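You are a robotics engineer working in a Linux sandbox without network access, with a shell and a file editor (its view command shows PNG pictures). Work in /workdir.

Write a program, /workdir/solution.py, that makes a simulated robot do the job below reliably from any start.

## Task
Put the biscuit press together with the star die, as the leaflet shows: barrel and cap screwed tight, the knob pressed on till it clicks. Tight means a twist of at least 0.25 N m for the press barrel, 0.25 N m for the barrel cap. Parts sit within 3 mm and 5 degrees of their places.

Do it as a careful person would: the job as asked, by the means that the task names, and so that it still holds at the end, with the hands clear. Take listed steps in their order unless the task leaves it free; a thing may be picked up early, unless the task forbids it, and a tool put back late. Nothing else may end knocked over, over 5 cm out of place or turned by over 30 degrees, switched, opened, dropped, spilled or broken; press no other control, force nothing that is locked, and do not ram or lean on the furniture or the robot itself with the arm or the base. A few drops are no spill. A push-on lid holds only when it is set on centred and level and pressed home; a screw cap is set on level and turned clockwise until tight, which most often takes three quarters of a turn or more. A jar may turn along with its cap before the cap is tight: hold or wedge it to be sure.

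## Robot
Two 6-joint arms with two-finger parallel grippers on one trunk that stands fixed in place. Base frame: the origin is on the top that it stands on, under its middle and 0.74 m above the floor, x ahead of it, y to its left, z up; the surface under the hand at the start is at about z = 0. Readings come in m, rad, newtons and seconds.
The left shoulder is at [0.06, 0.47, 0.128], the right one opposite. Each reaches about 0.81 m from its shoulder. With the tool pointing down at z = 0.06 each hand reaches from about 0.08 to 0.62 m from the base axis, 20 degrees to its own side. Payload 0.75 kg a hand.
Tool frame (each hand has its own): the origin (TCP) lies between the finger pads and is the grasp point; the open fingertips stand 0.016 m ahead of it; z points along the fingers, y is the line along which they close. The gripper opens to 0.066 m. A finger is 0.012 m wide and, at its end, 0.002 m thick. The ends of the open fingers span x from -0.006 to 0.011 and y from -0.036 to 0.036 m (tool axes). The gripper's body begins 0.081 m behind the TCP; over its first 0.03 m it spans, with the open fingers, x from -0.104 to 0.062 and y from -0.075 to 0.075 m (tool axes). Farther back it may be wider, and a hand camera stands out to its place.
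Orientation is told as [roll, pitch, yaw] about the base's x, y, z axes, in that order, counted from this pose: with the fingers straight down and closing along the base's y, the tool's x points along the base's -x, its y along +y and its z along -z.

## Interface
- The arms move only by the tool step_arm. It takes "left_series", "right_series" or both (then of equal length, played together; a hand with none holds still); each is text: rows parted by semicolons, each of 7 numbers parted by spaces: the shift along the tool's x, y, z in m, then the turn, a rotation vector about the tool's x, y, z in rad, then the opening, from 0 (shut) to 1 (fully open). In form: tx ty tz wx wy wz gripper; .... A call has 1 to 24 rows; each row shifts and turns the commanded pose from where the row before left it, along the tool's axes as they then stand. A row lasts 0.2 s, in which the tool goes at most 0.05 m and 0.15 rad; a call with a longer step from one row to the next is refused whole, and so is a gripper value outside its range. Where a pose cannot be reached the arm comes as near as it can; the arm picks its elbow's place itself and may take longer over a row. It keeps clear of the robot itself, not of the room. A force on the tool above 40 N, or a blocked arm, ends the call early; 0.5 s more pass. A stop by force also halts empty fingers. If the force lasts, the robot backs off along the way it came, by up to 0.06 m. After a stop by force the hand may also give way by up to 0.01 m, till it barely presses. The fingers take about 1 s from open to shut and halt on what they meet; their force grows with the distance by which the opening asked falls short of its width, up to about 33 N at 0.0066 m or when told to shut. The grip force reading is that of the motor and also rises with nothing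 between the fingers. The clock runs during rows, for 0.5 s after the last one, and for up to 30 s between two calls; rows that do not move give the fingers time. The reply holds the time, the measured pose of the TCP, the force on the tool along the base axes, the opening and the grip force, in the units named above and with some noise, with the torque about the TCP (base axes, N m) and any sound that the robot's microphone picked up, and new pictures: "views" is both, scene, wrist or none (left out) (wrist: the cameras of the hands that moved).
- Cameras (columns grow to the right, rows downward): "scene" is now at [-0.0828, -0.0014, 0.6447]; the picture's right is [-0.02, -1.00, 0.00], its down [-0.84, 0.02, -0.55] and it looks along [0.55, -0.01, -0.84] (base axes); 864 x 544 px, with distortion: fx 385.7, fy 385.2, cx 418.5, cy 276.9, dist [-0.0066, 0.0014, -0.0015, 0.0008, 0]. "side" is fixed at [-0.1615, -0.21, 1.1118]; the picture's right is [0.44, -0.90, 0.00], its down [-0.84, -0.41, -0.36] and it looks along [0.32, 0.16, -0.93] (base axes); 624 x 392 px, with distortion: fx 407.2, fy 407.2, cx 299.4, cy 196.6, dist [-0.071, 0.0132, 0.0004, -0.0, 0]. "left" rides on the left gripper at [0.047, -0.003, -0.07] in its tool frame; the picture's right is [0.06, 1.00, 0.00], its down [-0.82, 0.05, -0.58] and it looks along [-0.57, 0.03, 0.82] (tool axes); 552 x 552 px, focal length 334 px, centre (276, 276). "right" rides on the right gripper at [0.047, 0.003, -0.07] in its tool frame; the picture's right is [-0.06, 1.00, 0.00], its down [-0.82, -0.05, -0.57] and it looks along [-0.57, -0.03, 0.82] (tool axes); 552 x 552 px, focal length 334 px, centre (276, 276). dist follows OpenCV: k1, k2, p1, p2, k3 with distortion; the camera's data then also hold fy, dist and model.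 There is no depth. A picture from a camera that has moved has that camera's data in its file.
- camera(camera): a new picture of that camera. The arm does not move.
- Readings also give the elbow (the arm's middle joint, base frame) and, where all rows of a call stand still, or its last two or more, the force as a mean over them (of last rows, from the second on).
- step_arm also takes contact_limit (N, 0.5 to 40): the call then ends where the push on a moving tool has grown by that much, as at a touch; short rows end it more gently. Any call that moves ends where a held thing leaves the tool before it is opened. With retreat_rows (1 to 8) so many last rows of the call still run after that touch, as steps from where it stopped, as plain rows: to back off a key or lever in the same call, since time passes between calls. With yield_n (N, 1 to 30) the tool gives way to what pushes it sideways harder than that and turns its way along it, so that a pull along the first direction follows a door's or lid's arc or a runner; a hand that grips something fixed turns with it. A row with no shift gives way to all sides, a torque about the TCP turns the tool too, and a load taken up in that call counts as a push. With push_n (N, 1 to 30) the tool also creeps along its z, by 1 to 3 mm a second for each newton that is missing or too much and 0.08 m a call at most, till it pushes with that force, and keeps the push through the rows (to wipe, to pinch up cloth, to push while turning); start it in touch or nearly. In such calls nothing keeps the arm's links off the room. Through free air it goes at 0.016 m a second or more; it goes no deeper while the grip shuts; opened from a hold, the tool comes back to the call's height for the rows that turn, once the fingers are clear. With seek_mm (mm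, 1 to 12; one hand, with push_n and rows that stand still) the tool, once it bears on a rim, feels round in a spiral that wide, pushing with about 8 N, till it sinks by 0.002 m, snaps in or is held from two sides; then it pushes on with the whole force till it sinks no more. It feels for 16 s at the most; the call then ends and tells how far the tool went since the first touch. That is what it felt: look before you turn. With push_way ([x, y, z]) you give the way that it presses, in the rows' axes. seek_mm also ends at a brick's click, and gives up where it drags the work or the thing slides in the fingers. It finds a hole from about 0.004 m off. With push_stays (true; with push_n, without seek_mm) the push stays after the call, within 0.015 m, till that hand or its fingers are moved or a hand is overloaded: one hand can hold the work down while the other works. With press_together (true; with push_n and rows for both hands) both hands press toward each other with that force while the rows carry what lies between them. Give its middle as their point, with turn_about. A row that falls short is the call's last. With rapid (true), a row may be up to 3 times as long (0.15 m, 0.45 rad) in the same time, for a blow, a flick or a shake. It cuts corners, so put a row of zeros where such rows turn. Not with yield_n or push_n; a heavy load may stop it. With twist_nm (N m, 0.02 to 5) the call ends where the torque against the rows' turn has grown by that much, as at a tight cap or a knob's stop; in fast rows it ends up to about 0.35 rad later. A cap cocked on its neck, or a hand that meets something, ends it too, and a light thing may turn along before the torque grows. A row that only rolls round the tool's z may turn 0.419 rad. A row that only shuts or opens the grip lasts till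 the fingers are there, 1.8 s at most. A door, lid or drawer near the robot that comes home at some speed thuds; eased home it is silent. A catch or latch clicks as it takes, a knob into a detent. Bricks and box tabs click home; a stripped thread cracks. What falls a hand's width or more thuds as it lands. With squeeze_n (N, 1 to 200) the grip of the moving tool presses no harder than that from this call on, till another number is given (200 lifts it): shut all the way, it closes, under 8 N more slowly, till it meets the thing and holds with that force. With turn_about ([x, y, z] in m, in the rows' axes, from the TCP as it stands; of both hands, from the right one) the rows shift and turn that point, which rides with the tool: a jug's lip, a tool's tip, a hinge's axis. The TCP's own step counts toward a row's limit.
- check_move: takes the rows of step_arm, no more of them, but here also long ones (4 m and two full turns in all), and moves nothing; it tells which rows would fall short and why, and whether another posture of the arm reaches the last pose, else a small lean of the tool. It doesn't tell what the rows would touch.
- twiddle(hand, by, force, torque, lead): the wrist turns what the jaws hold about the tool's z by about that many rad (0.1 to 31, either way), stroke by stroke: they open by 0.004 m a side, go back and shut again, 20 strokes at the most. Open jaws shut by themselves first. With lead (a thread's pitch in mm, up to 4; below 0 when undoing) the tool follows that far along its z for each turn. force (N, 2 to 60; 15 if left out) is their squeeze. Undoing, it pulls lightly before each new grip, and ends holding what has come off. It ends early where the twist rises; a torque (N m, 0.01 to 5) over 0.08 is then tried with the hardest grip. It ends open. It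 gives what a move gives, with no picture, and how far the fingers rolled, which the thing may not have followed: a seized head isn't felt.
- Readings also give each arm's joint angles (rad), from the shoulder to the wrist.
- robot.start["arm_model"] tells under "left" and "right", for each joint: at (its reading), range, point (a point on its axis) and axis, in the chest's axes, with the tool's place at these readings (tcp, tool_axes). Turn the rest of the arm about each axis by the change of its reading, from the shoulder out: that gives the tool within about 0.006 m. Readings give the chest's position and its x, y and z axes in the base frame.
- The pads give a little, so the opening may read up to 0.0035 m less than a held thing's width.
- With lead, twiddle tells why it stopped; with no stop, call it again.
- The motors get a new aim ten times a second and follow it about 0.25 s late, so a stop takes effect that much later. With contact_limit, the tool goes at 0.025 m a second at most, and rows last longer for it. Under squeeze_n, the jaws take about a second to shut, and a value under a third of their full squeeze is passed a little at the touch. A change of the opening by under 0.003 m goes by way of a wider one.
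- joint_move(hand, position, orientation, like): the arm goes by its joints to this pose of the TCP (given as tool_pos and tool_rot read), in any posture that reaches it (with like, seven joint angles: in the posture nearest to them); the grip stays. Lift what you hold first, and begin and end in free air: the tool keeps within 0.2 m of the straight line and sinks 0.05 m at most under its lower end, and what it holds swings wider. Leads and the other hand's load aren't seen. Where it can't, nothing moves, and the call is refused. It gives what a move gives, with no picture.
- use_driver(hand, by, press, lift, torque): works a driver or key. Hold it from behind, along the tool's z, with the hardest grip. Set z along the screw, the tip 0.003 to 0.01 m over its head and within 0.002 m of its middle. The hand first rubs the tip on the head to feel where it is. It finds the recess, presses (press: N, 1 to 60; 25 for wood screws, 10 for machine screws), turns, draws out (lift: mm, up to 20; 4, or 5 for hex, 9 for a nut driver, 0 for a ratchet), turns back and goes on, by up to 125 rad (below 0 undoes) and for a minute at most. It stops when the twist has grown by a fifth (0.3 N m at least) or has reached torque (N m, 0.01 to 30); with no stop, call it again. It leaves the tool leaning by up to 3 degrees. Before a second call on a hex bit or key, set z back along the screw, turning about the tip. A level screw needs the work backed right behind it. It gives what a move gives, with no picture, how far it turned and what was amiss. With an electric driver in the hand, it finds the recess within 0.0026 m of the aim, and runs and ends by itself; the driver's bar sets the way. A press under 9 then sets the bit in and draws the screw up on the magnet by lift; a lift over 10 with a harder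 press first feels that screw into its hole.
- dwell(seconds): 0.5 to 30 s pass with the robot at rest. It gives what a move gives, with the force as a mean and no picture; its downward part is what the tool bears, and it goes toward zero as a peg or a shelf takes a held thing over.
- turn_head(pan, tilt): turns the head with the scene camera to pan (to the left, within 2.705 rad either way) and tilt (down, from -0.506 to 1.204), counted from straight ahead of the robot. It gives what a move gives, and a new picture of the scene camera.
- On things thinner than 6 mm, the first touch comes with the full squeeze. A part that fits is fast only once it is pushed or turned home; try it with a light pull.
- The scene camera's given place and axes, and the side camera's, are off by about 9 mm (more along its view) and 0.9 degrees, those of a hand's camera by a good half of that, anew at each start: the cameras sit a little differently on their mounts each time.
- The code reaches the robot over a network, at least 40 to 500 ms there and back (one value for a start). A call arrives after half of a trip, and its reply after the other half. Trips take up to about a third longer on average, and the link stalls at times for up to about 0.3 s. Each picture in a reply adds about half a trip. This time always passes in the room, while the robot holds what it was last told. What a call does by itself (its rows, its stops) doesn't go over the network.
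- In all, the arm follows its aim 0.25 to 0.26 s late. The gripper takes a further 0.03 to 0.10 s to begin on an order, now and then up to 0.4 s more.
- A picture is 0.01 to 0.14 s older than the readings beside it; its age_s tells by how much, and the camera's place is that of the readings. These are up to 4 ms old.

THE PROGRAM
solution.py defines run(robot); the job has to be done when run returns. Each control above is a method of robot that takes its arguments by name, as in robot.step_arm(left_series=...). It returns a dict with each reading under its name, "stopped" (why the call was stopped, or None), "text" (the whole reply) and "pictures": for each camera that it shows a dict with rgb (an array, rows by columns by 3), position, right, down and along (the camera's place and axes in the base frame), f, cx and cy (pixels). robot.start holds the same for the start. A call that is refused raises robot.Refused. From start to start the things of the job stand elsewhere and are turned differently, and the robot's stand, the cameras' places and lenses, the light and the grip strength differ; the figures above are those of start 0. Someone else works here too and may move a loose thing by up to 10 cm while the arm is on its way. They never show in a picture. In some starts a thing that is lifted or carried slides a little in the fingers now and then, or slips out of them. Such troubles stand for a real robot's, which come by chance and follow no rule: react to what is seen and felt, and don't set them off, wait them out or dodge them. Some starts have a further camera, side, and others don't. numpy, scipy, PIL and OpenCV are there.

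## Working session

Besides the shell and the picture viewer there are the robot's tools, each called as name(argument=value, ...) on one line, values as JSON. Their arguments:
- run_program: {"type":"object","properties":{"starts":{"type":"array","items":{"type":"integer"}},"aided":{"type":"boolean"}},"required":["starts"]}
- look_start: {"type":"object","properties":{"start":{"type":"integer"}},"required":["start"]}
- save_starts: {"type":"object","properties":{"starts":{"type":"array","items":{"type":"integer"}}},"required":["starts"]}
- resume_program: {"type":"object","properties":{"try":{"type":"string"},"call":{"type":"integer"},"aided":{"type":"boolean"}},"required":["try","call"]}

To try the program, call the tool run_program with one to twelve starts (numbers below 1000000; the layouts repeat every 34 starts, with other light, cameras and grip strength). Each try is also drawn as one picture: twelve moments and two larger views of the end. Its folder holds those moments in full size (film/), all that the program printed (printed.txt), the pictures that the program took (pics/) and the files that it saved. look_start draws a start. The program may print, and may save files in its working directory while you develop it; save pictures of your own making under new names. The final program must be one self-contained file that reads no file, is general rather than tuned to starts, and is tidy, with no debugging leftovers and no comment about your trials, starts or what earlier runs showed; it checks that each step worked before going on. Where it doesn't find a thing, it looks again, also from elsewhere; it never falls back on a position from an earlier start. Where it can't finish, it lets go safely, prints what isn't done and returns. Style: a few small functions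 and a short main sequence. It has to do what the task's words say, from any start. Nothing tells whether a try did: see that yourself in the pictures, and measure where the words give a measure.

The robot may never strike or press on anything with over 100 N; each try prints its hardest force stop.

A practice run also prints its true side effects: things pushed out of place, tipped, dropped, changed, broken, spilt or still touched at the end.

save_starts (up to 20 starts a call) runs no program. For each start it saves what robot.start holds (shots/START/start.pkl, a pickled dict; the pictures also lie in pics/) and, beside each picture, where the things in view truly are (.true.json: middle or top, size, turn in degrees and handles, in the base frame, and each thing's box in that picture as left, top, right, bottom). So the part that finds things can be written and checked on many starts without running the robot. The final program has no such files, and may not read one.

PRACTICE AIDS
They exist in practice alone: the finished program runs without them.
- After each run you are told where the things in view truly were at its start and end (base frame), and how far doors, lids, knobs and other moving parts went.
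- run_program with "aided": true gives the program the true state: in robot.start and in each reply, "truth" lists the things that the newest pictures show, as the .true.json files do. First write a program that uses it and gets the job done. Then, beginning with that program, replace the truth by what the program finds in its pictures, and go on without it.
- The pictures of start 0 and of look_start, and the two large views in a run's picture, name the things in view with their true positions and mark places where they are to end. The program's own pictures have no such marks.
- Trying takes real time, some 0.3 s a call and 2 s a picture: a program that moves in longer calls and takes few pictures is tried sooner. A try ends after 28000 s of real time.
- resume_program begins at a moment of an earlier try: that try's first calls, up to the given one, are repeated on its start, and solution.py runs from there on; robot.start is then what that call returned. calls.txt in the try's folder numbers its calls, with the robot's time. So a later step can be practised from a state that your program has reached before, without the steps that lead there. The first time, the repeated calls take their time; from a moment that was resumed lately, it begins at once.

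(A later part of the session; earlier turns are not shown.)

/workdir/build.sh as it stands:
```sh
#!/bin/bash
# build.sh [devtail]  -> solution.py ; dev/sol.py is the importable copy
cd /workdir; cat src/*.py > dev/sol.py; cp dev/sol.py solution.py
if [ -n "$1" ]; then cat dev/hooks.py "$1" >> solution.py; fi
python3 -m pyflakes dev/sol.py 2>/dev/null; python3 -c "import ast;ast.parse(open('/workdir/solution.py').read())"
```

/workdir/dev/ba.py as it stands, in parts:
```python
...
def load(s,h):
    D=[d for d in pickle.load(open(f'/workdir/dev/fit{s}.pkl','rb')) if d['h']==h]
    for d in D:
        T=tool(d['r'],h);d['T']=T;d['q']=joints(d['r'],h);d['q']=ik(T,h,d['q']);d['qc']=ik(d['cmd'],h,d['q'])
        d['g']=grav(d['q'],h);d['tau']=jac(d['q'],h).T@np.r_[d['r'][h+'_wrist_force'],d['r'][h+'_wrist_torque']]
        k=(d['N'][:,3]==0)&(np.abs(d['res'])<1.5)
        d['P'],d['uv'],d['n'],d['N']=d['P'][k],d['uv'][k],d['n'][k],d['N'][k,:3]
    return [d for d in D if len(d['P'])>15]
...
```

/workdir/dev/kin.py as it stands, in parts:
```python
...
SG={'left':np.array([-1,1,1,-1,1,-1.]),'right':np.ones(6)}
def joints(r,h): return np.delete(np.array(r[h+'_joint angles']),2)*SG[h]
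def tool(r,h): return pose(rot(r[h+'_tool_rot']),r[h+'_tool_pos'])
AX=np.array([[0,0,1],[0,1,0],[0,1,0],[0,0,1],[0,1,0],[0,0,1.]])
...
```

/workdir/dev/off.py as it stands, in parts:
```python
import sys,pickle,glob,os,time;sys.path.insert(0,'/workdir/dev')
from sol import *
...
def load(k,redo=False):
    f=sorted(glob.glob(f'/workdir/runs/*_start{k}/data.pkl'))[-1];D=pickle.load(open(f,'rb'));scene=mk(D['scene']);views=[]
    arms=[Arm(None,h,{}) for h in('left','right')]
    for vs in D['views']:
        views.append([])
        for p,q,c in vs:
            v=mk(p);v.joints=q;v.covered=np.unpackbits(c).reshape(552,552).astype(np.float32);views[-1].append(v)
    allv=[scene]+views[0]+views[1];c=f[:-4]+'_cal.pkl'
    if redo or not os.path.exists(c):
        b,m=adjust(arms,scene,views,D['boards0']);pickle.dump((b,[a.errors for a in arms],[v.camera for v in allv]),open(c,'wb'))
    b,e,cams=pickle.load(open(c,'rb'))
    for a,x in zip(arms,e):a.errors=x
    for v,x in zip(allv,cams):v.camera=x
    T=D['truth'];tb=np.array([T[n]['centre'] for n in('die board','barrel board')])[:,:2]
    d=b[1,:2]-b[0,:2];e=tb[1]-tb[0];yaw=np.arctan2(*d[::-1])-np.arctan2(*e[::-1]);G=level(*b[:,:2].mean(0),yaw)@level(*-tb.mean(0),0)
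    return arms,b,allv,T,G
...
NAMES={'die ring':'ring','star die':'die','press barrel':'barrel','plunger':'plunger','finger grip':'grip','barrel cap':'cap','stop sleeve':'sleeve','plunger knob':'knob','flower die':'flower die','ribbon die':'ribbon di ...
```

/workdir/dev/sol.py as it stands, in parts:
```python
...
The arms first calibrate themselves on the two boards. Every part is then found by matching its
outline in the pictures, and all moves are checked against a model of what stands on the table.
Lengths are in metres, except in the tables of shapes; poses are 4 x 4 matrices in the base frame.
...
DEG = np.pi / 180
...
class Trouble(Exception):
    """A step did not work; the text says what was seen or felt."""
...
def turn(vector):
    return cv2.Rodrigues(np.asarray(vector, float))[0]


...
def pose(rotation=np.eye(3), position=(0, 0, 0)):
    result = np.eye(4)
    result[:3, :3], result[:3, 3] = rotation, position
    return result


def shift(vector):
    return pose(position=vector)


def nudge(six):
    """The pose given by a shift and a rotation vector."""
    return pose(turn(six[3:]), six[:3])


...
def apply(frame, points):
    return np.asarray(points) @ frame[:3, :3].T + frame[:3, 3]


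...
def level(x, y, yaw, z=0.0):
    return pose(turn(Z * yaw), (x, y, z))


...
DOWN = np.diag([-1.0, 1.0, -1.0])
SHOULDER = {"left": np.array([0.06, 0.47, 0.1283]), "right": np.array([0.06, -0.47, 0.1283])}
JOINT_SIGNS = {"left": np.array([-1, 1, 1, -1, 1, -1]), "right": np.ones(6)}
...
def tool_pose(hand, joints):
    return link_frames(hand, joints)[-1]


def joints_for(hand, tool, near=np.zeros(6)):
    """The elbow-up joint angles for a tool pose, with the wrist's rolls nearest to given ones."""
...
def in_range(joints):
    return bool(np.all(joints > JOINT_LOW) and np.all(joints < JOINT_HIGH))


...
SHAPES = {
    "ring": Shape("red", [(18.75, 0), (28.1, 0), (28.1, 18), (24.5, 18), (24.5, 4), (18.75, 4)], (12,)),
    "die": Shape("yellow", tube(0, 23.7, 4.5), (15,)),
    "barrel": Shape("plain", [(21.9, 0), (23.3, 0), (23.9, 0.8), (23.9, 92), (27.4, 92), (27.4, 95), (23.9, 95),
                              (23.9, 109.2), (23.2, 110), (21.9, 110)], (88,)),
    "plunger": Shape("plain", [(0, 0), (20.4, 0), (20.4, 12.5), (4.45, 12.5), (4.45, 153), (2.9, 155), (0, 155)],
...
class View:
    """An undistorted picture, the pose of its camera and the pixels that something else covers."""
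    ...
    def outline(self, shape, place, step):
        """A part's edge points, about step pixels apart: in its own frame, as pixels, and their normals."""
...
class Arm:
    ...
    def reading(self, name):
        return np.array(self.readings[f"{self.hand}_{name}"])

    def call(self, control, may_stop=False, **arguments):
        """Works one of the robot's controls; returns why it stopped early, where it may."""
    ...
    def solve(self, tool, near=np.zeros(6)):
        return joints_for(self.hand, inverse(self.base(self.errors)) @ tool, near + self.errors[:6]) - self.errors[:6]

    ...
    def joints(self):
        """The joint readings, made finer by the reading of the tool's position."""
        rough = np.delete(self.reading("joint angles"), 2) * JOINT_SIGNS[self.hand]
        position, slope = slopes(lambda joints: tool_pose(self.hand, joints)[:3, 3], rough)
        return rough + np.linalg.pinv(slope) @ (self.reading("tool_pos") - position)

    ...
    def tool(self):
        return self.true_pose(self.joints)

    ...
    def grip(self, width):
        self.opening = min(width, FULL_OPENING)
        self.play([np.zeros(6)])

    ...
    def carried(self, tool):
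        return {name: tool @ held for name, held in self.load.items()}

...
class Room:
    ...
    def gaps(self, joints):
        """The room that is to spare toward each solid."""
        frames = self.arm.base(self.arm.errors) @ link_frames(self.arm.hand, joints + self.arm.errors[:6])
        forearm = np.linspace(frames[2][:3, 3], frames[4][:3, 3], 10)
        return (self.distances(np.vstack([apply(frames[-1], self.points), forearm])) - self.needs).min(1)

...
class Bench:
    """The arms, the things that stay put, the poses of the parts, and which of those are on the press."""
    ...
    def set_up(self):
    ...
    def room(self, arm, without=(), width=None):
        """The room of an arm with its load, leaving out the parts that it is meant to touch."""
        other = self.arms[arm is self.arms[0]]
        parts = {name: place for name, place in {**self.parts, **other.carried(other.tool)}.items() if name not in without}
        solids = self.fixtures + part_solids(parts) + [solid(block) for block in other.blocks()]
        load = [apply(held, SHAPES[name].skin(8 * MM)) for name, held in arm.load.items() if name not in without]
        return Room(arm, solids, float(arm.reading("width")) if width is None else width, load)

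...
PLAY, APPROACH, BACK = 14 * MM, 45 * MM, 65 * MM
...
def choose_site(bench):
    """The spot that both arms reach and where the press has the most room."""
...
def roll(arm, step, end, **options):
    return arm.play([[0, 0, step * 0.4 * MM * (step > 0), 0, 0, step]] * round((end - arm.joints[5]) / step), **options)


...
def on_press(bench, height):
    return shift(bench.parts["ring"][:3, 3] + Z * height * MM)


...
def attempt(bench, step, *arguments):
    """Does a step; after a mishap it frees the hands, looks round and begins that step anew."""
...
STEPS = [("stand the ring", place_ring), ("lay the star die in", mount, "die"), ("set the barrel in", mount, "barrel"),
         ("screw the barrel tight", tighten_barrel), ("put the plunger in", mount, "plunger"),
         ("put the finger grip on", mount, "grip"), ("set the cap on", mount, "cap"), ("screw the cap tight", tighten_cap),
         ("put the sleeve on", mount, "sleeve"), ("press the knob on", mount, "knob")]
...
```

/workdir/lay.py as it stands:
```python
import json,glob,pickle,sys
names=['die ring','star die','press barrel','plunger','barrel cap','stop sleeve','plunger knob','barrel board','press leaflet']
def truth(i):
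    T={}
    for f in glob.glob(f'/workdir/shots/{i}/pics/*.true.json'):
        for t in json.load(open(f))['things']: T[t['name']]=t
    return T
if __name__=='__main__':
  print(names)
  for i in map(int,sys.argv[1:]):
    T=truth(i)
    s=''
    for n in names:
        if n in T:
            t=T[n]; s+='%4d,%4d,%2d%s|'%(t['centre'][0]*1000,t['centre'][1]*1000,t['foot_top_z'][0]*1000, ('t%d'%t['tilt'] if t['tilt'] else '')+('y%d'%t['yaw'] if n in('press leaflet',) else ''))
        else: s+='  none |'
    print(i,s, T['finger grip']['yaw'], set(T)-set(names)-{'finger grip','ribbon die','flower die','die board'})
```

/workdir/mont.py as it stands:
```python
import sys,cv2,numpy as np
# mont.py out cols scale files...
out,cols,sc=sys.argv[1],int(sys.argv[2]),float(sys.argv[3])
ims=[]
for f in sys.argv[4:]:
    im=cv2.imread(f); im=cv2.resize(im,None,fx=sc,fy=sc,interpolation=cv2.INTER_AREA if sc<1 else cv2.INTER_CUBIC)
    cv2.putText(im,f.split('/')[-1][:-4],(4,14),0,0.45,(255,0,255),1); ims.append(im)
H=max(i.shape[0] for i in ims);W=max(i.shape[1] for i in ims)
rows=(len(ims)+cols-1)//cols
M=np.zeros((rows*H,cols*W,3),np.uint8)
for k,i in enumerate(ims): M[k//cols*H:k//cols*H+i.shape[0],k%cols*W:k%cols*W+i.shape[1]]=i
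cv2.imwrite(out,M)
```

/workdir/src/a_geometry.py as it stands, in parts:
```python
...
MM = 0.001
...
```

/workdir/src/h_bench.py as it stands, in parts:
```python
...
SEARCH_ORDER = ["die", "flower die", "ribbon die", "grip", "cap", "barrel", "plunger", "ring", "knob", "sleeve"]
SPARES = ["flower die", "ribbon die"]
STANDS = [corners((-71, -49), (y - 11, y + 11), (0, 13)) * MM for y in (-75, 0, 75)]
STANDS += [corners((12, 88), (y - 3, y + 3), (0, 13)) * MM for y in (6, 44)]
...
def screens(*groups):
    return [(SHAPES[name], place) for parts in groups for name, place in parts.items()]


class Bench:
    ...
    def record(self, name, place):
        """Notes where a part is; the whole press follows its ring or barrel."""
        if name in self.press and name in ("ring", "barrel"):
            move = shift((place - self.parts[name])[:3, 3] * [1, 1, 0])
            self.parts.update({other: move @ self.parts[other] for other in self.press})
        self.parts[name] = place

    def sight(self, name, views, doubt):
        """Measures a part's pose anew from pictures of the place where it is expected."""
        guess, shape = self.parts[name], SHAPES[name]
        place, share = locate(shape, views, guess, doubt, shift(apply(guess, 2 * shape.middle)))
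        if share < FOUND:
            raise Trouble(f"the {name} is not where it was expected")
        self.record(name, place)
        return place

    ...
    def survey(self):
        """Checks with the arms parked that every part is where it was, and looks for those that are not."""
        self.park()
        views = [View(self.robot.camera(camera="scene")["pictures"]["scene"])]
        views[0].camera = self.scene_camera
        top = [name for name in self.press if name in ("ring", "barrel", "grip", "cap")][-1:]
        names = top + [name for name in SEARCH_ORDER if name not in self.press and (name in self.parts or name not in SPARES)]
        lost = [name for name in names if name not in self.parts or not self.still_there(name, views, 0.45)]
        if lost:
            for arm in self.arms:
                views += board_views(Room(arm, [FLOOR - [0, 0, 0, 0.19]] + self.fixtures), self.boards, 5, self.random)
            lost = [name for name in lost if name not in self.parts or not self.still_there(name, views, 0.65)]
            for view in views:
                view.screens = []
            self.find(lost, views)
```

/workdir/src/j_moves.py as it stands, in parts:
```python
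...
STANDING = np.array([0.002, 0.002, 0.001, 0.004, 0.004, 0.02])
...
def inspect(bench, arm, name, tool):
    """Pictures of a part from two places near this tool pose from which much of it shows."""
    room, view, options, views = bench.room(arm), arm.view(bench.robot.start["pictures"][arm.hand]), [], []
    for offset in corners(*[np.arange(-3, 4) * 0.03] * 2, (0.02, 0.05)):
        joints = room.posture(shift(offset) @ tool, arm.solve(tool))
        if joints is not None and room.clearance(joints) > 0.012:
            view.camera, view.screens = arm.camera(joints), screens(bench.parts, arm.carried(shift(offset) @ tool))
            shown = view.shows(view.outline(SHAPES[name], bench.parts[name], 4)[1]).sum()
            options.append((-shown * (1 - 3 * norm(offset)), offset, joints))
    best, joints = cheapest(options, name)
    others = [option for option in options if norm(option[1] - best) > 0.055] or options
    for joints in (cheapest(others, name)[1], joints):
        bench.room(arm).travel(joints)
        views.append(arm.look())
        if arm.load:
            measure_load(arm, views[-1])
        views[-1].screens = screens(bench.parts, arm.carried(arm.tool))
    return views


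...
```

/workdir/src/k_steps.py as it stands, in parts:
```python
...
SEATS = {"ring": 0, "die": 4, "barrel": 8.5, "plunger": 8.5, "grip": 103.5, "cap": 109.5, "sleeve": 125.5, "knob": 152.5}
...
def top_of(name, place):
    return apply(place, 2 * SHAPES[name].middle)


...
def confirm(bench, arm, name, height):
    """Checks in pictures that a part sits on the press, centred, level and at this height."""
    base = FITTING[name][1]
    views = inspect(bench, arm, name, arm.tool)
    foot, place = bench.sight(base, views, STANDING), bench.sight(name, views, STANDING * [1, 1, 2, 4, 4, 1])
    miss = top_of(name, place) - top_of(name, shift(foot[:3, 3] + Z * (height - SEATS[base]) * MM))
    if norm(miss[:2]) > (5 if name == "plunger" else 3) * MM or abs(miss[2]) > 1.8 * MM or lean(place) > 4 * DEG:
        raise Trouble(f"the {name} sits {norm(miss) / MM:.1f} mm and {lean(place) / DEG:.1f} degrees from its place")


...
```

```bash
cd /workdir/dev; cat > mock.py <<'E'
import sys,time,pickle;sys.path[:0]=['/workdir/dev','/workdir']
import sol;from sol import *
from lay import truth
from off import NAMES
np.set_printoptions(precision=2,suppress=True,linewidth=200)
START=pickle.load(open('/workdir/shots/0/start.pkl','rb'))
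class R:
    class Refused(Exception):pass
    def __init__(s):
        s.q={h:joints_for(h,pose(DOWN,SHOULDER[h]+[.22,0,.17])) for h in SHOULDER};s.w={h:.066 for h in SHOULDER};s.n=0;s.pics=0;s.start={**s.rep(),'pictures':START['pictures']}
    def rep(s):
        s.n+=1;d={'stopped':None,'heard':'snap'}
        for h in SHOULDER: d.update({h+'_joint angles':np.insert(s.q[h]*JOINT_SIGNS[h],2,0),h+'_tool_pos':tool_pose(h,s.q[h])[:3,3],h+'_width':s.w[h],h+'_wrist_force':[0,0,0],h+'_wrist_torque':[0,0,0]})
        return d
    def joint_move(s,hand,position,orientation,like): s.q[hand]=np.delete(like,2)*JOINT_SIGNS[hand];return s.rep()
    def dwell(s,seconds):return s.rep()
    def camera(s,camera):s.pics+=1;return {'pictures':START['pictures']}
    def step_arm(s,**a):
        for h in SHOULDER:
            for r in a[h+'_series'].split(';') if h+'_series' in a else ():
                r=np.array(r.split(),float);T=tool_pose(h,s.q[h])@nudge(r[:6]);s.q[h]=joints_for(h,T,s.q[h])
                if not in_range(s.q[h]) and not getattr(s,'warned',0): print('   OUT OF RANGE',s.q[h]);s.warned=1
                if r[6]>0:s.w[h]=r[6]*.066
        return s.rep()
sol.locate=lambda shape,views,guess,doubt,pivot=None:(guess,.9)
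def clasp(arm,name,width): arm.robot.w[arm.hand]=width-.002;arm.grip(0)
sol.clasp=clasp
def stroke(arm):
    sol.roll(arm,.06,1.0)
    if not arm.load: B.parts['cap']=on_press(B,109.5)
    return True
sol.stroke=stroke
Bench.survey=Bench.park
Bench.find=lambda *a:None
_pg=sol.plan_grasp
def pg(b,name,goals,rise):
    arm,g,w=_pg(b,name,goals,rise);T=b.parts[name]@g;q=arm.solve(T)
    LOG.append('%s:%s t%d c%.0f'%(name,arm.hand[0],round(np.arcsin(-g[2,0])/DEG),1e3*np.sort(b.room(arm,[name],min(.066,w+PLAY)).gaps(q))[1]));return arm,g,w
sol.plan_grasp=pg
_pt=sol.plan_turning
def pt(*a):
    r=_pt(*a);LOG.append('TURN '+r[0].hand[0]);return r
sol.plan_turning=pt
for k in sys.argv[1:]:
    sign=-1 if k[0]=='-' else 1;T=truth(abs(int(k)));r=R();B=Bench(r);LOG=[];t0=time.time()
    boards=np.array([[*T[n]['centre'][:2],(T[n]['yaw']+90)*DEG] for n in('die board','barrel board')])
    t=T.get('press leaflet',{'centre':[boards[0,0]+.24,boards[:,1].mean()+.02],'yaw':-90});L=level(*t['centre'][:2],(t['yaw']+90)*DEG)@shift([-.0965,0,0])
    sol.calibrate=lambda *a:(boards,[View(START['pictures']['scene'])]);sol.find_leaflet=lambda *a:(L,1)
    B.set_up()
    for n,m in NAMES.items():
        if n in T:
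            t=T[n];Q=turn(Z*(t['yaw']+sign*90)*DEG)@turn(Y*t['tilt']*DEG);B.parts[m]=pose(Q,t['centre']-Q@SHAPES[m].middle)
        else: print(k,'no truth',n)
    print(k,'site',choose_site(B)*1e3,end=' ')
    try:
        for s in STEPS: attempt(B,*s[1:])
    except Trouble as e: print('FAILED',s[0],e)
    print(' | '.join(LOG),'calls',r.n,'pics',r.pics,'cpu %.0f'%(time.time()-t0),flush=True)
E
python3 mock.py 0 2>&1 | tail -30
```

```text
0 no truth flower die
0 site [220.   0.   0.] ring:r t0 c30 | die:r t0 c16 | barrel:l t15 c70 | TURN r | plunger:l t15 c96 | grip:r t0 c7 | cap:l t-15 c9 | TURN r | sleeve:r t-15 c28 | knob:l t15 c13 calls 646 pics 74 cpu 32
```

```bash
cd /workdir; cat > dev/hooks.py <<'E'


# ======== development hooks
import pickle, os, sys, time, glob, traceback
np.set_printoptions(precision=1, suppress=True, linewidth=200)
S = dict(n=0, t=0, pic=0, truth={})
def log(*a):
    with open('log.txt', 'a') as f: print('%4d %4.0f' % (S['n'], S['t']), *a, file=f)
def show(T): return '%s tilt %s' % (T[:3, 3] * 1e3, T[:2, 2] / DEG)
class Proxy:
    def __init__(s, robot): s.r = robot; s.start = dict(robot.start); s.Refused = robot.Refused
    def __getattr__(s, name):
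        def f(**a):
            S['n'] += 1
            try: r = getattr(s.r, name)(**a)
            except s.r.Refused as e: log('  ** REFUSED', name, e); raise
            S['t'] = r.get('t', S['t'])
            for t in r.get('truth', []): S['truth'][t['name']] = t
            odd = [l for l in r['text'].split('\n') if l and not l.startswith(('left_', 'right_', 'chest', 'head', 't:', 'stops so far')) and 'allow a turn' not in l]
            if odd and name not in ('camera', 'turn_head'): log('  **', name, str(odd)[:330])
            return r
        return f
def overlay(views, shape, T, tag):
    ims = []
    for v in views[-3:]:
        im = np.ascontiguousarray(np.clip(v.rgb, 0, 255).astype(np.uint8)[..., ::-1])
        for u in v.outline(shape, T, 6)[1]: cv2.circle(im, tuple(np.round(np.clip(u, -999, 1999) * 16).astype(int)), 14, (255, 255, 0), -1, cv2.LINE_AA, 4)
        ims.append(cv2.copyMakeBorder(im, 0, 552 - len(im), 0, 0, 0))
    cv2.imwrite('o%04d_%s.jpg' % (S['n'], tag), np.hstack(ims))
def named(shape): return next((n for n, s in SHAPES.items() if s is shape), 'leaflet')
def wrap(owner, name):
    def deco(f):
        old = owner[name] if isinstance(owner, dict) else getattr(owner, name)
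        new = lambda *a, **k: f(old, *a, **k)
        owner.__setitem__(name, new) if isinstance(owner, dict) else setattr(owner, name, new)
    return deco
G = globals()
@wrap(G, 'locate')
def _(old, shape, views, guess, doubt, pivot=None):
    T, s = old(shape, views, guess, doubt, pivot); who = sys._getframe(2).f_code.co_name
    log('   ', who[:7], named(shape), show(T), 'moved', (apply(T, shape.middle) - apply(guess, shape.middle)) * 1e3, 'share %.2f' % s); overlay(views, shape, T, named(shape)[:6] + '_' + who[:4]); return T, s
@wrap(G, 'search')
def _(old, shape, views, spots):
    T = old(shape, views, spots); log('   search', named(shape), None if T is None else show(T)); return T
@wrap(Bench, 'still_there')
def _(old, b, name, views, least):
    r = old(b, name, views, least)
    if not r: log('   not there:', name, len(views))
    return r
@wrap(G, 'adjust')
def _(old, *a):
    r = old(*a); log('calibrated', np.array(r[1]) * 100, r[0] * 1e3); return r
@wrap(G, 'plan_grasp')
def _(old, b, name, *a):
    arm, g, w = old(b, name, *a); log('  grasp', name, arm.hand, 'tilt', round(np.arcsin(-g[2, 0]) / DEG), 'q', arm.solve(b.parts[name] @ g)); return arm, g, w
@wrap(G, 'plan_turning')
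def _(old, *a):
    r = old(*a); log('  worker', r[0].hand, r[2][:3, 3] * 1e3, r[3][:3, 2]); return r
@wrap(Arm, 'creep')
def _(old, arm, target, point=np.zeros(3), *a, **k):
    n = S['n']; r = old(arm, target, point, *a, **k)
    log('    creep', arm.hand, 'left %.1f' % (r * 1e3), 'miss', (apply(target, point) - apply(arm.tool, point)) * 1e3, 'calls', S['n'] - n, 'F', arm.reading('wrist_force'), 'q', arm.joints); return r
@wrap(Arm, 'ease')
def _(old, arm):
    f, z = arm.reading('wrist_force')[2], arm.tool[2, 3]; old(arm)
    if f >= 3: log('    ease %.1f -> %.1f dz %.1f' % (f, arm.reading('wrist_force')[2], (arm.tool[2, 3] - z) * 1e3))
@wrap(Arm, 'grip')
def _(old, arm, w):
    T, o = arm.tool, arm.opening; old(arm, w)
    if w == 0 or o == 0: log('    grip', arm.hand, 'w %.1f' % (arm.reading('width') * 1e3), 'gf', arm.reading('gripper_force'), 'moved', (arm.tool - T)[:3, 3] * 1e3, 'F', arm.reading('wrist_force'))
@wrap(Arm, 'seek')
def _(old, arm):
    T = arm.tool; old(arm); log('    SEEK moved', (arm.tool - T)[:3, 3] * 1e3, 'F', arm.reading('wrist_force'))
@wrap(G, 'roll')
def _(old, arm, *a, **k):
    r = old(arm, *a, **k); other = 'left' if arm.hand == 'right' else 'right'
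    log('     j5 %.2f Mz %.2f other %.2f' % (arm.joints[5], arm.reading('wrist_torque')[2], arm.readings[other + '_wrist_torque'][2]), 'F', arm.reading('wrist_force'), arm.tool[:3, 3] * 1e3, 'w %.1f' % (arm.reading('width') * 1e3)); return r
_init = Trouble.__init__
def _loud(self, *a): _init(self, *a); log('!!!! TROUBLE', *a, [f.name for f in traceback.extract_stack()[-7:-1] if f.name not in ('_', '<lambda>')])
Trouble.__init__ = _loud
@wrap(G, 'attempt')
def _(old, b, step, *a):
    k = next(i for i, s in enumerate(STEPS) if s[1:] == (step, *a)); log('STEP', k, STEPS[k][0], 'cpu %.0f' % time.process_time())
    b.arms[0].call('dwell', seconds=.5)
    state = {n: v for n, v in vars(b).items() if n not in ('robot', 'arms')}; arms = [{n: v for n, v in vars(x).items() if n not in ('robot', 'readings')} for x in b.arms]
    pickle.dump((k, S['n'], state, arms, {h: {**b.robot.start['pictures'][h], 'rgb': None} for h in SHOULDER}), open('ck_%.1f_%d.pkl' % (S['t'], S['n']), 'wb')); log('checkpoint call', S['n'])
    return old(b, step, *a)
@wrap(Bench, 'set_up')
def _(old, b):
    if b.robot.start['t'] == 0: return old(b)
    f = sorted(glob.glob('/workdir/runs/*/ck_%.1f_*.pkl' % b.robot.start['t']))[-1]; k, S['n'], state, arms, pics = pickle.load(open(f, 'rb')); log('resumed', f)
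    vars(b).update(state); [vars(x).update(s) for x, s in zip(b.arms, arms)]; S['n'] -= 0
    b.robot.start['pictures'] = {h: {**p, 'rgb': np.zeros((552, 552, 3), np.uint8)} for h, p in pics.items()}
    del sys._getframe(2).f_locals['left'][:k]
@wrap(G, 'run')
def _(old, robot):
    try: old(Proxy(robot))
    except Exception: log(traceback.format_exc()); raise
    log('END cpu %.0f' % time.process_time())
_run = run
def run(robot): _run(robot)
E
echo > dev/none.py; ./build.sh dev/none.py; cp dev/sol.py /tmp/sol_mock.py; cd dev; (python3 mock.py $(seq 1 33) -13 -14 -16 -19 -23 -25 -28 -29 -32 > mock.txt 2>&1 &)
```

```text
(no output)
```

run_program(starts=[0])

```text
start 0: the program ran to its end; ended at 422 s after 351 calls; force stops 0; side effects: none; picture: runs/033_start0/film.png
truly, at the start (base frame, m): die ring middle [0.174, -0.003, 0.009], turned 113.0 degrees; star die middle [0.178, -0.185, 0.019], turned 90.0 degrees; plunger middle [0.084, 0.276, 0.078], turned -90.0 degrees; finger grip middle [0.288, -0.16, 0.019], turned -90.0 degrees; stop sleeve middle [0.048, -0.088, 0.012], turned -167.0 degrees; press barrel middle [0.408, 0.281, 0.055], turned 87.0 degrees; barrel cap middle [0.189, 0.296, 0.016], turned -111.0 degrees; plunger knob middle [0.096, 0.035, 0.015], turned 46.0 degrees; ribbon die middle [0.178, -0.26, 0.019], turned 90.0 degrees; yellow t-shirt middle [0.2, -0.693, 0.011]; barrel board middle [0.238, 0.22, 0.004], turned -90.0 degrees; die board middle [0.238, -0.185, 0.008], turned -90.0 degrees
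truly, at the end (base frame, m): die ring middle [0.234, -0.006, 0.009], turned 113.0 degrees; star die middle [0.235, -0.006, 0.007], turned 57.0 degrees; plunger middle [0.084, 0.276, 0.078], turned -90.0 degrees; finger grip middle [0.288, -0.16, 0.019], turned -90.0 degrees; stop sleeve middle [0.048, -0.088, 0.012], turned -167.0 degrees; press barrel middle [0.408, 0.281, 0.055], turned 87.0 degrees; barrel cap middle [0.189, 0.296, 0.016], turned -111.0 degrees; plunger knob middle [0.096, 0.035, 0.015], turned 46.0 degrees; ribbon die middle [0.178, -0.26, 0.019], turned 90.0 degrees; yellow t-shirt middle [0.2, -0.693, 0.011]; barrel board middle [0.238, 0.22, 0.004], turned -90.0 degrees; die board middle [0.238, -0.185, 0.008], turned -90.0 degrees
Mishap: the die sits 3.7 mm and 0.3 degrees from its place.
Mishap: the fingers did not close on the die.
Mishap: the fingers did not close on the die.
Mishap: the fingers did not close on the die.
Mishap: the fingers did not close on the die.
Stopped: the fingers did not close on the die. Not done: lay the star die in, set the barrel in, screw the barrel tight, put the plunger in, put the finger grip on, set the cap on, screw the cap tight, put the sleeve on, press the knob on.
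```

```bash
cd /workdir; cut -c1-220 runs/033_start0/log.txt | head -70; cat dev/mock.txt
```

```text
  99  113 calibrated [11.1 11.   6. ] [[ 235.  -184.1   -3.4]
 [ 236.3  220.7   -3.2]]
  99  113    search die [ 174.6 -184.1   16. ] tilt [ 0.3 -0.1]
  99  113    search flower die [ 174.7 -108.6   16.1] tilt [-0.8 -0.2]
  99  113    search ribbon die [ 174.4 -259.2   15.6] tilt [-0.9 -0.8]
  99  113    search grip [ 285.  -159.4   15.7] tilt [-0.5  0.1]
  99  113    search cap [187.6 296.7   8.5] tilt [0.1 0.6]
  99  113    search barrel [405.9 280.9  -0.2] tilt [0.1 0. ]
  99  113    search plunger [ 82.3 277.8   0.9] tilt [0.2 0.2]
  99  113    search ring [171.4  -1.7   0.2] tilt [0.1 0.1]
  99  113    search knob [93.2 36.8 -0.4] tilt [ 0.5 -0.2]
  99  113    search sleeve [ 45.2 -85.8   0.1] tilt [-0.1 -0.5]
  99  113 STEP 0 stand the ring cpu 22
 100  134 checkpoint call 100
 101  134   grasp ring left tilt 0 q [-1.3  0.6  1.4 -0.1  1.1 -0.1]
 110  145     sight ring [171.9  -1.8   1. ] tilt [ 0.1 -0.2] moved [ 0.5 -0.2  0.9] share 0.90
 126  163     creep left left 0.1 miss [-0.6  0.5 -0.1] calls 11 F [ 1.4 -1.9  1.6] q [-1.3  0.6  1.4 -0.1  1.1 -0.1]
 127  165     grip left w 55.4 gf 32.6 moved [ 0.   0.2 -0.5] F [-0.7  4.   5.9]
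 130  168     measure ring [170.6   3.7  28.2] tilt [ 0.7 -2.7] moved [ 0.1  0.3 -0.1] share 0.83
 136  175     measure ring [231.3   1.1  21.5] tilt [ 0.1 -0.4] moved [ 0.  0. -0.] share 0.82
 144  183     creep left left 2.4 miss [ 0.7  0.2 -2.4] calls 8 F [ 1.8 -3.7 11.1] q [-1.2  0.6  1.3 -0.1  1.2 -0. ]
 145  184     ease 11.1 -> 2.4 dz 0.0
 146  185     grip left w 65.9 gf 0.1 moved [-0.1  0.6  0.2] F [-2.2  5.  -0.4]
 153  192     sight ring [229.4  -0.3   0.7] tilt [0.1 0. ] moved [ 0.1 -0.3 -0.1] share 0.87
 155  196 STEP 1 lay the star die in cpu 27
 156  197 checkpoint call 156
 157  197   grasp die right tilt 0 q [ 1.2  0.1  2.2 -0.   0.9 -0.5]
 166  208     sight die [ 174.7 -184.    15.7] tilt [-0.5 -0.4] moved [ 0.1  0.1 -0.3] share 0.80
 183  226     creep right left -0.2 miss [0.4 0.  0.2] calls 12 F [-0.1  2.2  4.3] q [ 1.2  0.1  2.2 -0.   0.9 -0.5]
 184  227     grip right w 45.7 gf 32.4 moved [-0.2 -0.1 -0.7] F [-0.5 -1.6  8.1]
 187  230     measure die [ 172.6 -189.1   51.7] tilt [0.4 1.7] moved [-0.3  0.3 -0.4] share 0.77
 191  236     measure die [200.2  26.3  52.6] tilt [0.4 1.3] moved [ 0.   0.2 -0.2] share 0.74
 194  238     measure die [286.6  -2.2  52.5] tilt [0.6 1.5] moved [-0.2  0.1  0.1] share 0.75
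 194  238     sight ring [229.3  -0.5  -0. ] tilt [ 0. -0.] moved [-0.1 -0.3 -0. ] share 0.83
 200  246     measure die [228.5  -0.3  37.9] tilt [-0.1  0.1] moved [ 0.  -0.2  0.2] share 0.77
 208  254     creep right left -0.0 miss [-0.3  0.1  0. ] calls 8 F [0.4 1.9 4.6] q [ 1.2  0.6  1.3 -0.   1.2  0. ]
 210  256     ease 4.6 -> 2.6 dz -0.6
 211  257     grip right w 59.4 gf 0.0 moved [-0.6 -0.5  0. ] F [-0.8  0.9  2.5]
 218  264     sight ring [234.3  -5.   -0.2] tilt [ 0.1 -0. ] moved [ 5.  -4.5 -0.1] share 0.80
 218  264     sight die [233.3  -3.5   0.7] tilt [-0.3  0.1] moved [ 4.  -3.  -3.3] share 0.64
 218  264 !!!! TROUBLE the die sits 3.7 mm and 0.3 degrees from its place ['run', 'attempt', 'mount', 'confirm']
 222  269   grasp die left tilt 0 q [-1.2  0.6  1.3 -0.   1.2 -0.3]
 231  281     sight die [235.6  -6.4   1. ] tilt [-0.2  0.1] moved [ 2.4 -2.8  0.3] share 0.81
 247  298     creep left left -0.9 miss [ 0.2 -0.5  0.9] calls 11 F [-0.3  0.6  8.8] q [-1.2  0.6  1.3 -0.1  1.2 -0.3]
 248  300     grip left w 55.3 gf 32.5 moved [-0.4 -0.3 -0. ] F [-0.7  2.3  7. ]
 248  300 !!!! TROUBLE the fingers did not close on the die ['attempt', 'mount', 'fetch', 'take_hold', 'clasp']
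 249  301     ease 7.0 -> 0.7 dz 0.0
 250  302     grip left w 65.9 gf 0.0 moved [1.9 2.  0.1] F [-3.   8.1  1.3]
 254  307   grasp die right tilt 0 q [ 1.2  0.6  1.4 -0.   1.1 -1.2]
 263  318     sight die [234.5  -4.    2.4] tilt [ 0.1 -0.3] moved [-1.2  2.4  1.4] share 0.84
 280  336     creep right left -0.4 miss [ 0.1 -0.6  0.4] calls 12 F [1.  2.1 3.7] q [ 1.2  0.6  1.4 -0.   1.1 -1.2]
 281  338     grip right w 56.1 gf 32.4 moved [-0.1 -1.1 -1.2] F [-2.1 -7.8  1. ]
 281  338 !!!! TROUBLE the fingers did not close on the die ['attempt', 'mount', 'fetch', 'take_hold', 'clasp']
 282  340     grip right w 65.3 gf 0.0 moved [-0.5 -0.1  0.1] F [0.4 2.3 2.1]
 287  346   grasp die left tilt 0 q [-1.2  0.6  1.3 -0.1  1.2  0.5]
 295  356     sight die [233.3  -6.5   3.3] tilt [ 0.1 -0.2] moved [-1.1 -2.6  1. ] share 0.71
 311  374     creep left left -1.1 miss [ 0.2 -0.5  1.1] calls 11 F [-0.1  0.7  3.1] q [-1.2  0.6  1.3 -0.1  1.2  0.5]
 312  376     grip left w 55.9 gf 32.8 moved [-0.1 -0.3 -0.5] F [ 2.9 -4.  10.5]
 312  376 !!!! TROUBLE the fingers did not close on the die ['attempt', 'mount', 'fetch', 'take_hold', 'clasp']
 313  376     ease 10.5 -> -2.1 dz 0.5
 314  378     grip left w 66.3 gf 0.0 moved [-0.4 -0.   0.5] F [-2.8 10.5 -0.7]
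 319  384   grasp die right tilt 0 q [ 1.2  0.6  1.4 -0.   1.1  0.2]
 327  394     sight die [231.8  -5.2   3.6] tilt [-0.2 -0.4] moved [-1.5  1.3  0.3] share 0.83
 344  413     creep right left -1.6 miss [-0.1  0.2  1.6] calls 12 F [0.2 1.2 2.8] q [ 1.2  0.6  1.4 -0.   1.1  0.2]
 345  414     grip right w 55.5 gf 33.1 moved [ 0.2  0.1 -0.2] F [-0.6 -2.4  6.1]
 345  414 !!!! TROUBLE the fingers did not close on the die ['attempt', 'mount', 'fetch', 'take_hold', 'clasp']
 346  415     ease 6.1 -> 2.4 dz -0.0
 347  416     grip right w 65.9 gf 0.0 moved [-0.7 -0.6  0. ] F [-2.7 -7.9  0.9]
 351  422 END cpu 41
1 site [140. -20.   0.] ring:r t0 c24 | die:r t0 c13 | barrel:l t0 c68 | TURN r | plunger:r t15 c115 | grip:r t0 c8 | cap:l t0 c29 | TURN r | sleeve:r t0 c9 | knob:r t15 c35 calls 641 pics 74 cpu 37
2 site [160.   0.   0.] Mishap: the right arm finds no free way.
Mishap: the right arm finds no free way.
Mishap: the right arm finds no free way.
Mishap: the right arm finds no free way.
Mishap: the right arm finds no free way.
FAILED screw the cap tight the right arm finds no free way
plunger:l t0 c104 | ring:r t0 c39 | die:r t0 c16 | barrel:l t0 c66 | TURN r | plunger:l t15 c113 | grip:r t0 c7 | cap:l t-15 c5 | TURN l | TURN l | TURN l | TURN l | TURN l calls 817 pics 74 cpu 49
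3 site [160.   0.   0.] ring:l t0 c28 | die:r t0 c16 | barrel:l t0 c30 | TURN l | plunger:l t15 c96 | grip:r t0 c7 | cap:r t0 c14 | TURN l | sleeve:r t0 c15 | knob:r t15 c10 calls 653 pics 74 cpu 54
4 site [130. -30.   0.] ring:r t0 c19 | die:r t0 c16 | barrel:l t0 c74 | TURN r | plunger:r t15 c103 | grip:r t0 c7 | cap:l t15 c8 | TURN r | sleeve:r t0 c13 | knob:l t15 c29 calls 662 pics 74 cpu 38
5 site [140.  10.   0.] cap:l t0 c18 | ring:l t0 c24 | die:r t0 c16 | barrel:l t0 c71 | TURN r | plunger:l t15 c115 | grip:r t0 c7 | cap:l t0 c56 | TURN r | sleeve:r t0 c8 | knob:l t0 c32 calls 698 pics 80 cpu 46
6 site [140.   0.   0.] ring:l t0 c27 | die:r t0 c16 | barrel:l t0 c68 | TURN l | plunger:r t15 c97 | grip:r t0 c7 | cap:l t0 c30 | TURN r | sleeve:r t0 c33 | knob:r t-15 c21 calls 647 pics 74 cpu 36
7 no truth flower die
7 site [170.   0.   0.] ring:l t0 c51 | die:r t0 c11 | barrel:l t-15 c60 | TURN r | plunger:l t15 c96 | grip:r t0 c7 | cap:l t0 c10 | TURN r | sleeve:r t0 c7 | knob:l t15 c24 calls 653 pics 74 cpu 36
```

```bash
cd /workdir; ls runs/033_start0 | head -50; python3 mont.py v/m.png 1 1 runs/033_start0/o0218_die_sigh.jpg runs/033_start0/o0194_ring_sigh.jpg
```

```text
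calls.txt
ck_133.5_100.pkl
ck_197.3_156.pkl
film
film.png
log.txt
o0110_ring_sigh.jpg
o0130_ring_meas.jpg
o0136_ring_meas.jpg
o0153_ring_sigh.jpg
o0166_die_sigh.jpg
o0187_die_meas.jpg
o0191_die_meas.jpg
o0194_die_meas.jpg
o0194_ring_sigh.jpg
o0200_die_meas.jpg
o0218_die_sigh.jpg
o0218_ring_sigh.jpg
o0231_die_sigh.jpg
o0263_die_sigh.jpg
o0295_die_sigh.jpg
o0327_die_sigh.jpg
pics
printed.txt
solution.py
```

View /workdir/v/m.png

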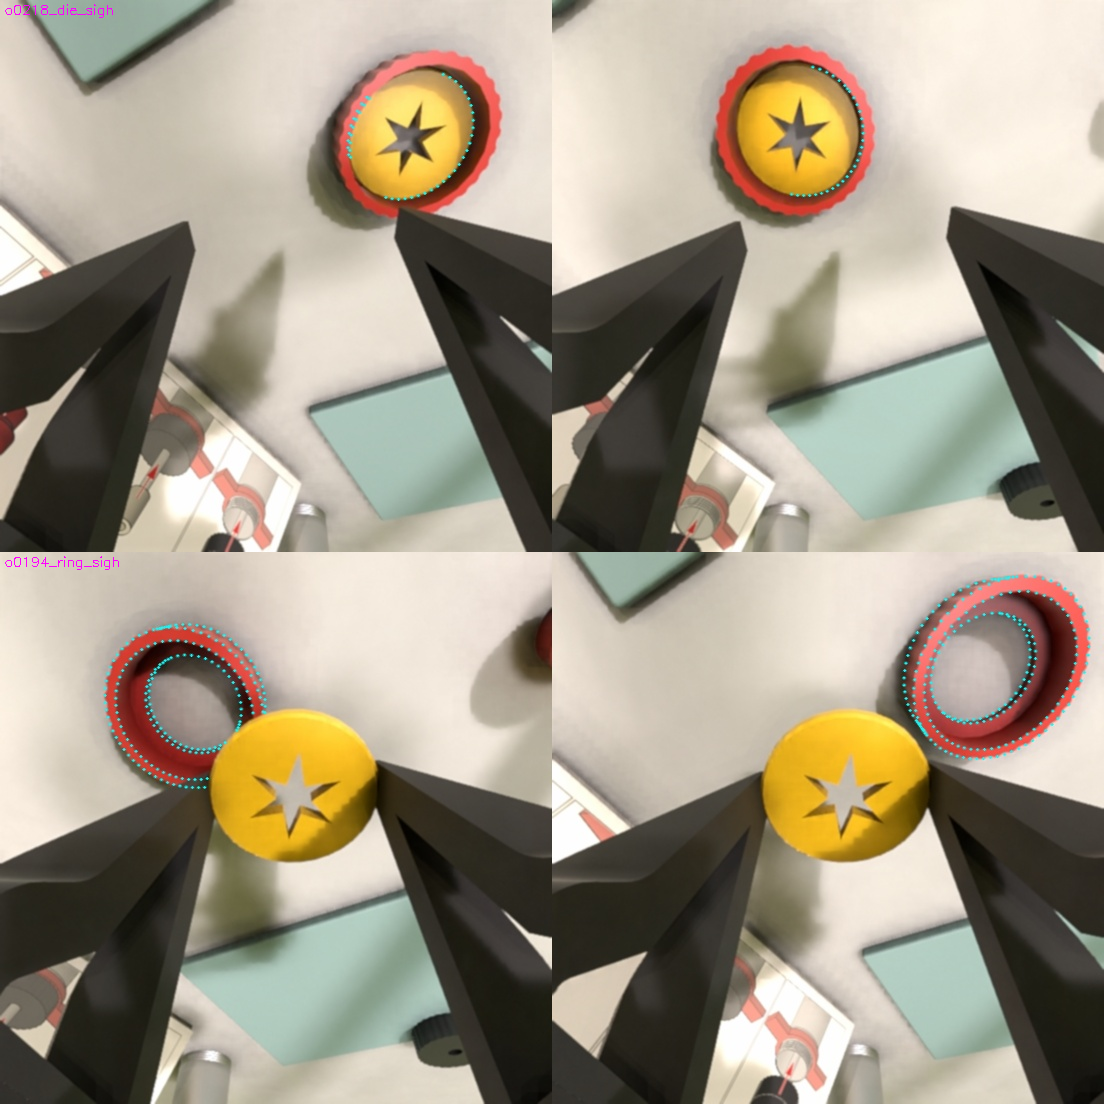

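```bash
cd /workdir; python3 - <<'E'
s=open('src/h_bench.py').read()
s=s.replace('''        guess, shape = self.parts[name], SHAPES[name]
        place, share''','''        guess, shape = self.parts[name], SHAPES[name]
        for view in views:
            view.screens = screens(self.parts, view.carried)
        place, share''')
s=s.replace('''the whole press follows its ring or barrel."""
        if name in self.press and name in ("ring", "barrel"):''','''the whole press follows any of its close-fitting parts."""
        if name in self.press and name in CONCENTRIC:''')
s=s.replace('if name in ("ring", "barrel", "grip", "cap")][-1:]','if name in CONCENTRIC][-1:]')
s=s.replace('SPARES = ["flower die", "ribbon die"]\n','SPARES, CONCENTRIC = ["flower die", "ribbon die"], ["ring", "barrel", "grip", "cap"]\n')
open('src/h_bench.py','w').write(s)
s=open('src/j_moves.py').read()
s=s.replace("        views[-1].screens = screens(bench.parts, arm.carried(arm.tool))\n","        views[-1].carried = arm.carried(arm.tool)\n")
open('src/j_moves.py','w').write(s)
s=open('src/k_steps.py').read()
s=s.replace('''    foot, place = bench.sight(base, views, STANDING), bench.sight(name, views, STANDING * [1, 1, 2, 4, 4, 1])
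    miss = top_of(name, place) - top_of(name, shift(foot[:3, 3] + Z * (height - SEATS[base]) * MM))
''','''    expected = shift(bench.sight(base, views, STANDING)[:3, 3] + Z * (height - SEATS[base]) * MM)
    bench.parts[name] = pose(bench.parts[name][:3, :3], expected[:3, 3])
    place = bench.sight(name, views, [0.0007, 0.0007, 0.002, 0.02, 0.02, 0.05])
    miss = top_of(name, place) - top_of(name, expected)
''')
open('src/k_steps.py','w').write(s)
E
./build.sh dev/none.py; sleep 400; cat dev/mock.txt | tail -n +15 | cut -c1-250
```

```text
8 site [140.  10.   0.] ring:r t0 c20 | die:r t0 c16 | barrel:l t0 c71 | TURN l | plunger:r t15 c98 | grip:r t0 c7 | cap:l t0 c27 | TURN r | sleeve:r t0 c21 | knob:r t15 c15 calls 653 pics 74 cpu 32
9 site [170.   0.   0.] ring:r t0 c13 | die:r t0 c16 | barrel:l t0 c59 | TURN l | plunger:l t15 c98 | grip:r t0 c7 | cap:l t0 c10 | TURN r | sleeve:r t0 c45 | knob:l t-15 c34 calls 639 pics 74 cpu 29
10 site [140. -20.   0.] ring:r t0 c33 | die:r t0 c16 | barrel:l t0 c68 | TURN r | plunger:l t15 c115 | grip:r t0 c7 | cap:l t0 c50 | TURN r | sleeve:r t15 c27 | knob:l t15 c19 calls 649 pics 74 cpu 31
11 site [260.   0.   0.] Mishap: the right arm finds no free way.
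Mishap: the right arm finds no free way.
Mishap: the right arm finds no free way.
Mishap: the right arm finds no free way.
Mishap: the right arm finds no free way.
FAILED screw the cap tight the right arm finds no free way
barrel:r t0 c62 | ring:r t0 c40 | die:r t0 c16 | barrel:r t0 c63 | TURN r | plunger:l t-30 c120 | grip:r t-15 c7 | cap:l t15 c11 | TURN l calls 555 pics 62 cpu 45
12 site [170.   0.   0.] plunger:l t0 c116 | ring:r t0 c42 | die:r t0 c16 | barrel:l t0 c79 | TURN r | plunger:l t15 c133 | grip:r t0 c8 | cap:l t0 c40 | TURN r | sleeve:r t0 c14 | knob:r t15 c21 calls 693 pics 80 cpu 37
13 site [230. -10.   0.] Mishap: the right arm finds no free way.
Mishap: the right arm finds no free way.
Mishap: the right arm finds no free way.
Mishap: the right arm finds no free way.
Mishap: the right arm finds no free way.
FAILED screw the cap tight the right arm finds no free way
ring:r t0 c47 | die:r t0 c16 | barrel:l t0 c67 | TURN r | plunger:r t15 c98 | grip:r t0 c8 | cap:l t-15 c34 | TURN l calls 513 pics 56 cpu 37
14 site [260.   0.   0.] Mishap: the left arm finds no free way.
Mishap: the left arm finds no free way.
Mishap: the left arm finds no free way.
Mishap: the left arm finds no free way.
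Mishap: the left arm finds no free way.
FAILED screw the cap tight the left arm finds no free way
ring:l t0 c39 | die:r t0 c16 | barrel:l t55 c30 | TURN r | plunger:l t-30 c98 | grip:r t-15 c7 | cap:l t-15 c22 | TURN r calls 501 pics 56 cpu 37
15 site [200.   0.   0.] Mishap: the left arm finds no free way.
Mishap: the left arm finds no free way.
Mishap: the left arm finds no free way.
Mishap: the left arm finds no free way.
Mishap: the left arm finds no free way.
FAILED screw the cap tight the left arm finds no free way
cap:l t0 c56 | ring:l t0 c33 | die:r t0 c16 | barrel:l t0 c79 | TURN l | plunger:l t15 c89 | grip:r t0 c7 | cap:l t0 c44 | TURN r calls 563 pics 62 cpu 43
16 site [160.   0.   0.] plunger:l t0 c104 | ring:r t0 c22 | die:r t0 c16 | barrel:l t0 c71 | TURN r | plunger:l t15 c121 | grip:r t0 c7 | cap:l t0 c45 | TURN r | sleeve:r t0 c21 | knob:r t-55 c13 calls 702 pics 80 cpu 39
17 site [180.   0.   0.] ring:r t0 c39 | die:r t0 c16 | barrel:l t0 c76 | TURN l | plunger:r t15 c98 | grip:r t0 c7 | cap:l t0 c22 | TURN l | sleeve:r t0 c21 | knob:l t15 c19 calls 647 pics 74 cpu 32
18 site [140.  10.   0.] ring:l t0 c49 | die:r t0 c16 | barrel:r t0 c68 | TURN l | plunger:l t15 c103 | grip:r t0 c8 | cap:l t0 c47 | TURN r | sleeve:r t0 c38 | knob:r t15 c21 calls 650 pics 74 cpu 28
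19 site [170.   0.   0.] Mishap: the left arm finds no free way.
Mishap: the left arm finds no free way.
Mishap: the left arm finds no free way.
Mishap: the left arm finds no free way.
Mishap: the left arm finds no free way.
FAILED screw the cap tight the left arm finds no free way
ring:l t0 c43 | die:r t0 c16 | barrel:l t0 c79 | TURN l | plunger:l t-70 c28 | grip:r t0 c7 | cap:l t-15 c5 | TURN r | TURN r | TURN r | TURN r | TURN r calls 766 pics 68 cpu 54
Traceback (most recent call last):
  File "/workdir/dev/mock.py", line 46, in <module>
    boards=np.array([[*T[n]['centre'][:2],(T[n]['yaw']+90)*DEG] for n in('die board','barrel board')])
                       ~^^^
KeyError: 'barrel board'
```

resume_program(try="033_start0", call=156)

```text
start 0: the program crashed; ended at 195 s after 0 calls; force stops 0; side effects: none; picture: runs/034_start0/film.png
truly, at the start (base frame, m): die ring middle [0.174, -0.003, 0.009], turned 113.0 degrees; star die middle [0.178, -0.185, 0.019], turned 90.0 degrees; plunger middle [0.084, 0.276, 0.078], turned -90.0 degrees; finger grip middle [0.288, -0.16, 0.019], turned -90.0 degrees; stop sleeve middle [0.048, -0.088, 0.012], turned -167.0 degrees; press barrel middle [0.408, 0.281, 0.055], turned 87.0 degrees; barrel cap middle [0.189, 0.296, 0.016], turned -111.0 degrees; plunger knob middle [0.096, 0.035, 0.015], turned 46.0 degrees; ribbon die middle [0.178, -0.26, 0.019], turned 90.0 degrees; yellow t-shirt middle [0.2, -0.693, 0.011]; barrel board middle [0.238, 0.22, 0.004], turned -90.0 degrees; die board middle [0.238, -0.185, 0.008], turned -90.0 degrees
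truly, at the end (base frame, m): die ring middle [0.231, -0.002, 0.009], turned 113.0 degrees; star die middle [0.178, -0.185, 0.019], turned 90.0 degrees; plunger middle [0.084, 0.276, 0.078], turned -90.0 degrees; finger grip middle [0.288, -0.16, 0.019], turned -90.0 degrees; stop sleeve middle [0.048, -0.088, 0.012], turned -167.0 degrees; press barrel middle [0.408, 0.281, 0.055], turned 87.0 degrees; barrel cap middle [0.189, 0.296, 0.016], turned -111.0 degrees; plunger knob middle [0.096, 0.035, 0.015], turned 46.0 degrees; ribbon die middle [0.178, -0.26, 0.019], turned 90.0 degrees; yellow t-shirt middle [0.2, -0.693, 0.011]; barrel board middle [0.238, 0.22, 0.004], turned -90.0 degrees; die board middle [0.238, -0.185, 0.008], turned -90.0 degrees
Traceback (most recent call last):
  File "solution.py", line 1572, in run
    def run(robot): _run(robot)
                    ~~~~^^^^^^^
  File "solution.py", line 1505, in <lambda>
    new = lambda *a, **k: f(old, *a, **k)
                          ~^^^^^^^^^^^^^^
  File "solution.py", line 1568, in _
    try: old(Proxy(robot))
         ~~~^^^^^^^^^^^^^^
  File "solution.py", line 1462, in run
    bench.set_up()
    ~~~~~~~~~~~~^^
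  File "solution.py", line 1505, in <lambda>
    new = lambda *a, **k: f(old, *a, **k)
                          ~^^^^^^^^^^^^^^
  File "solution.py", line 1562, in _
    f = sorted(glob.glob('/workdir/runs/*/ck_%.1f_*.pkl' % b.robot.start['t']))[-1]; k, S['n'], state, arms, pics = pickle.load(open(f, 'rb')); log('resumed', f)
        ~~~~~~~~~~~~~~~~~~~~~~~~~~~~~~~~~~~~~~~~~~~~~~~~~~~~~~~~~~~~~~~~~~~~~~~^^^^
IndexError: list index out of range
```

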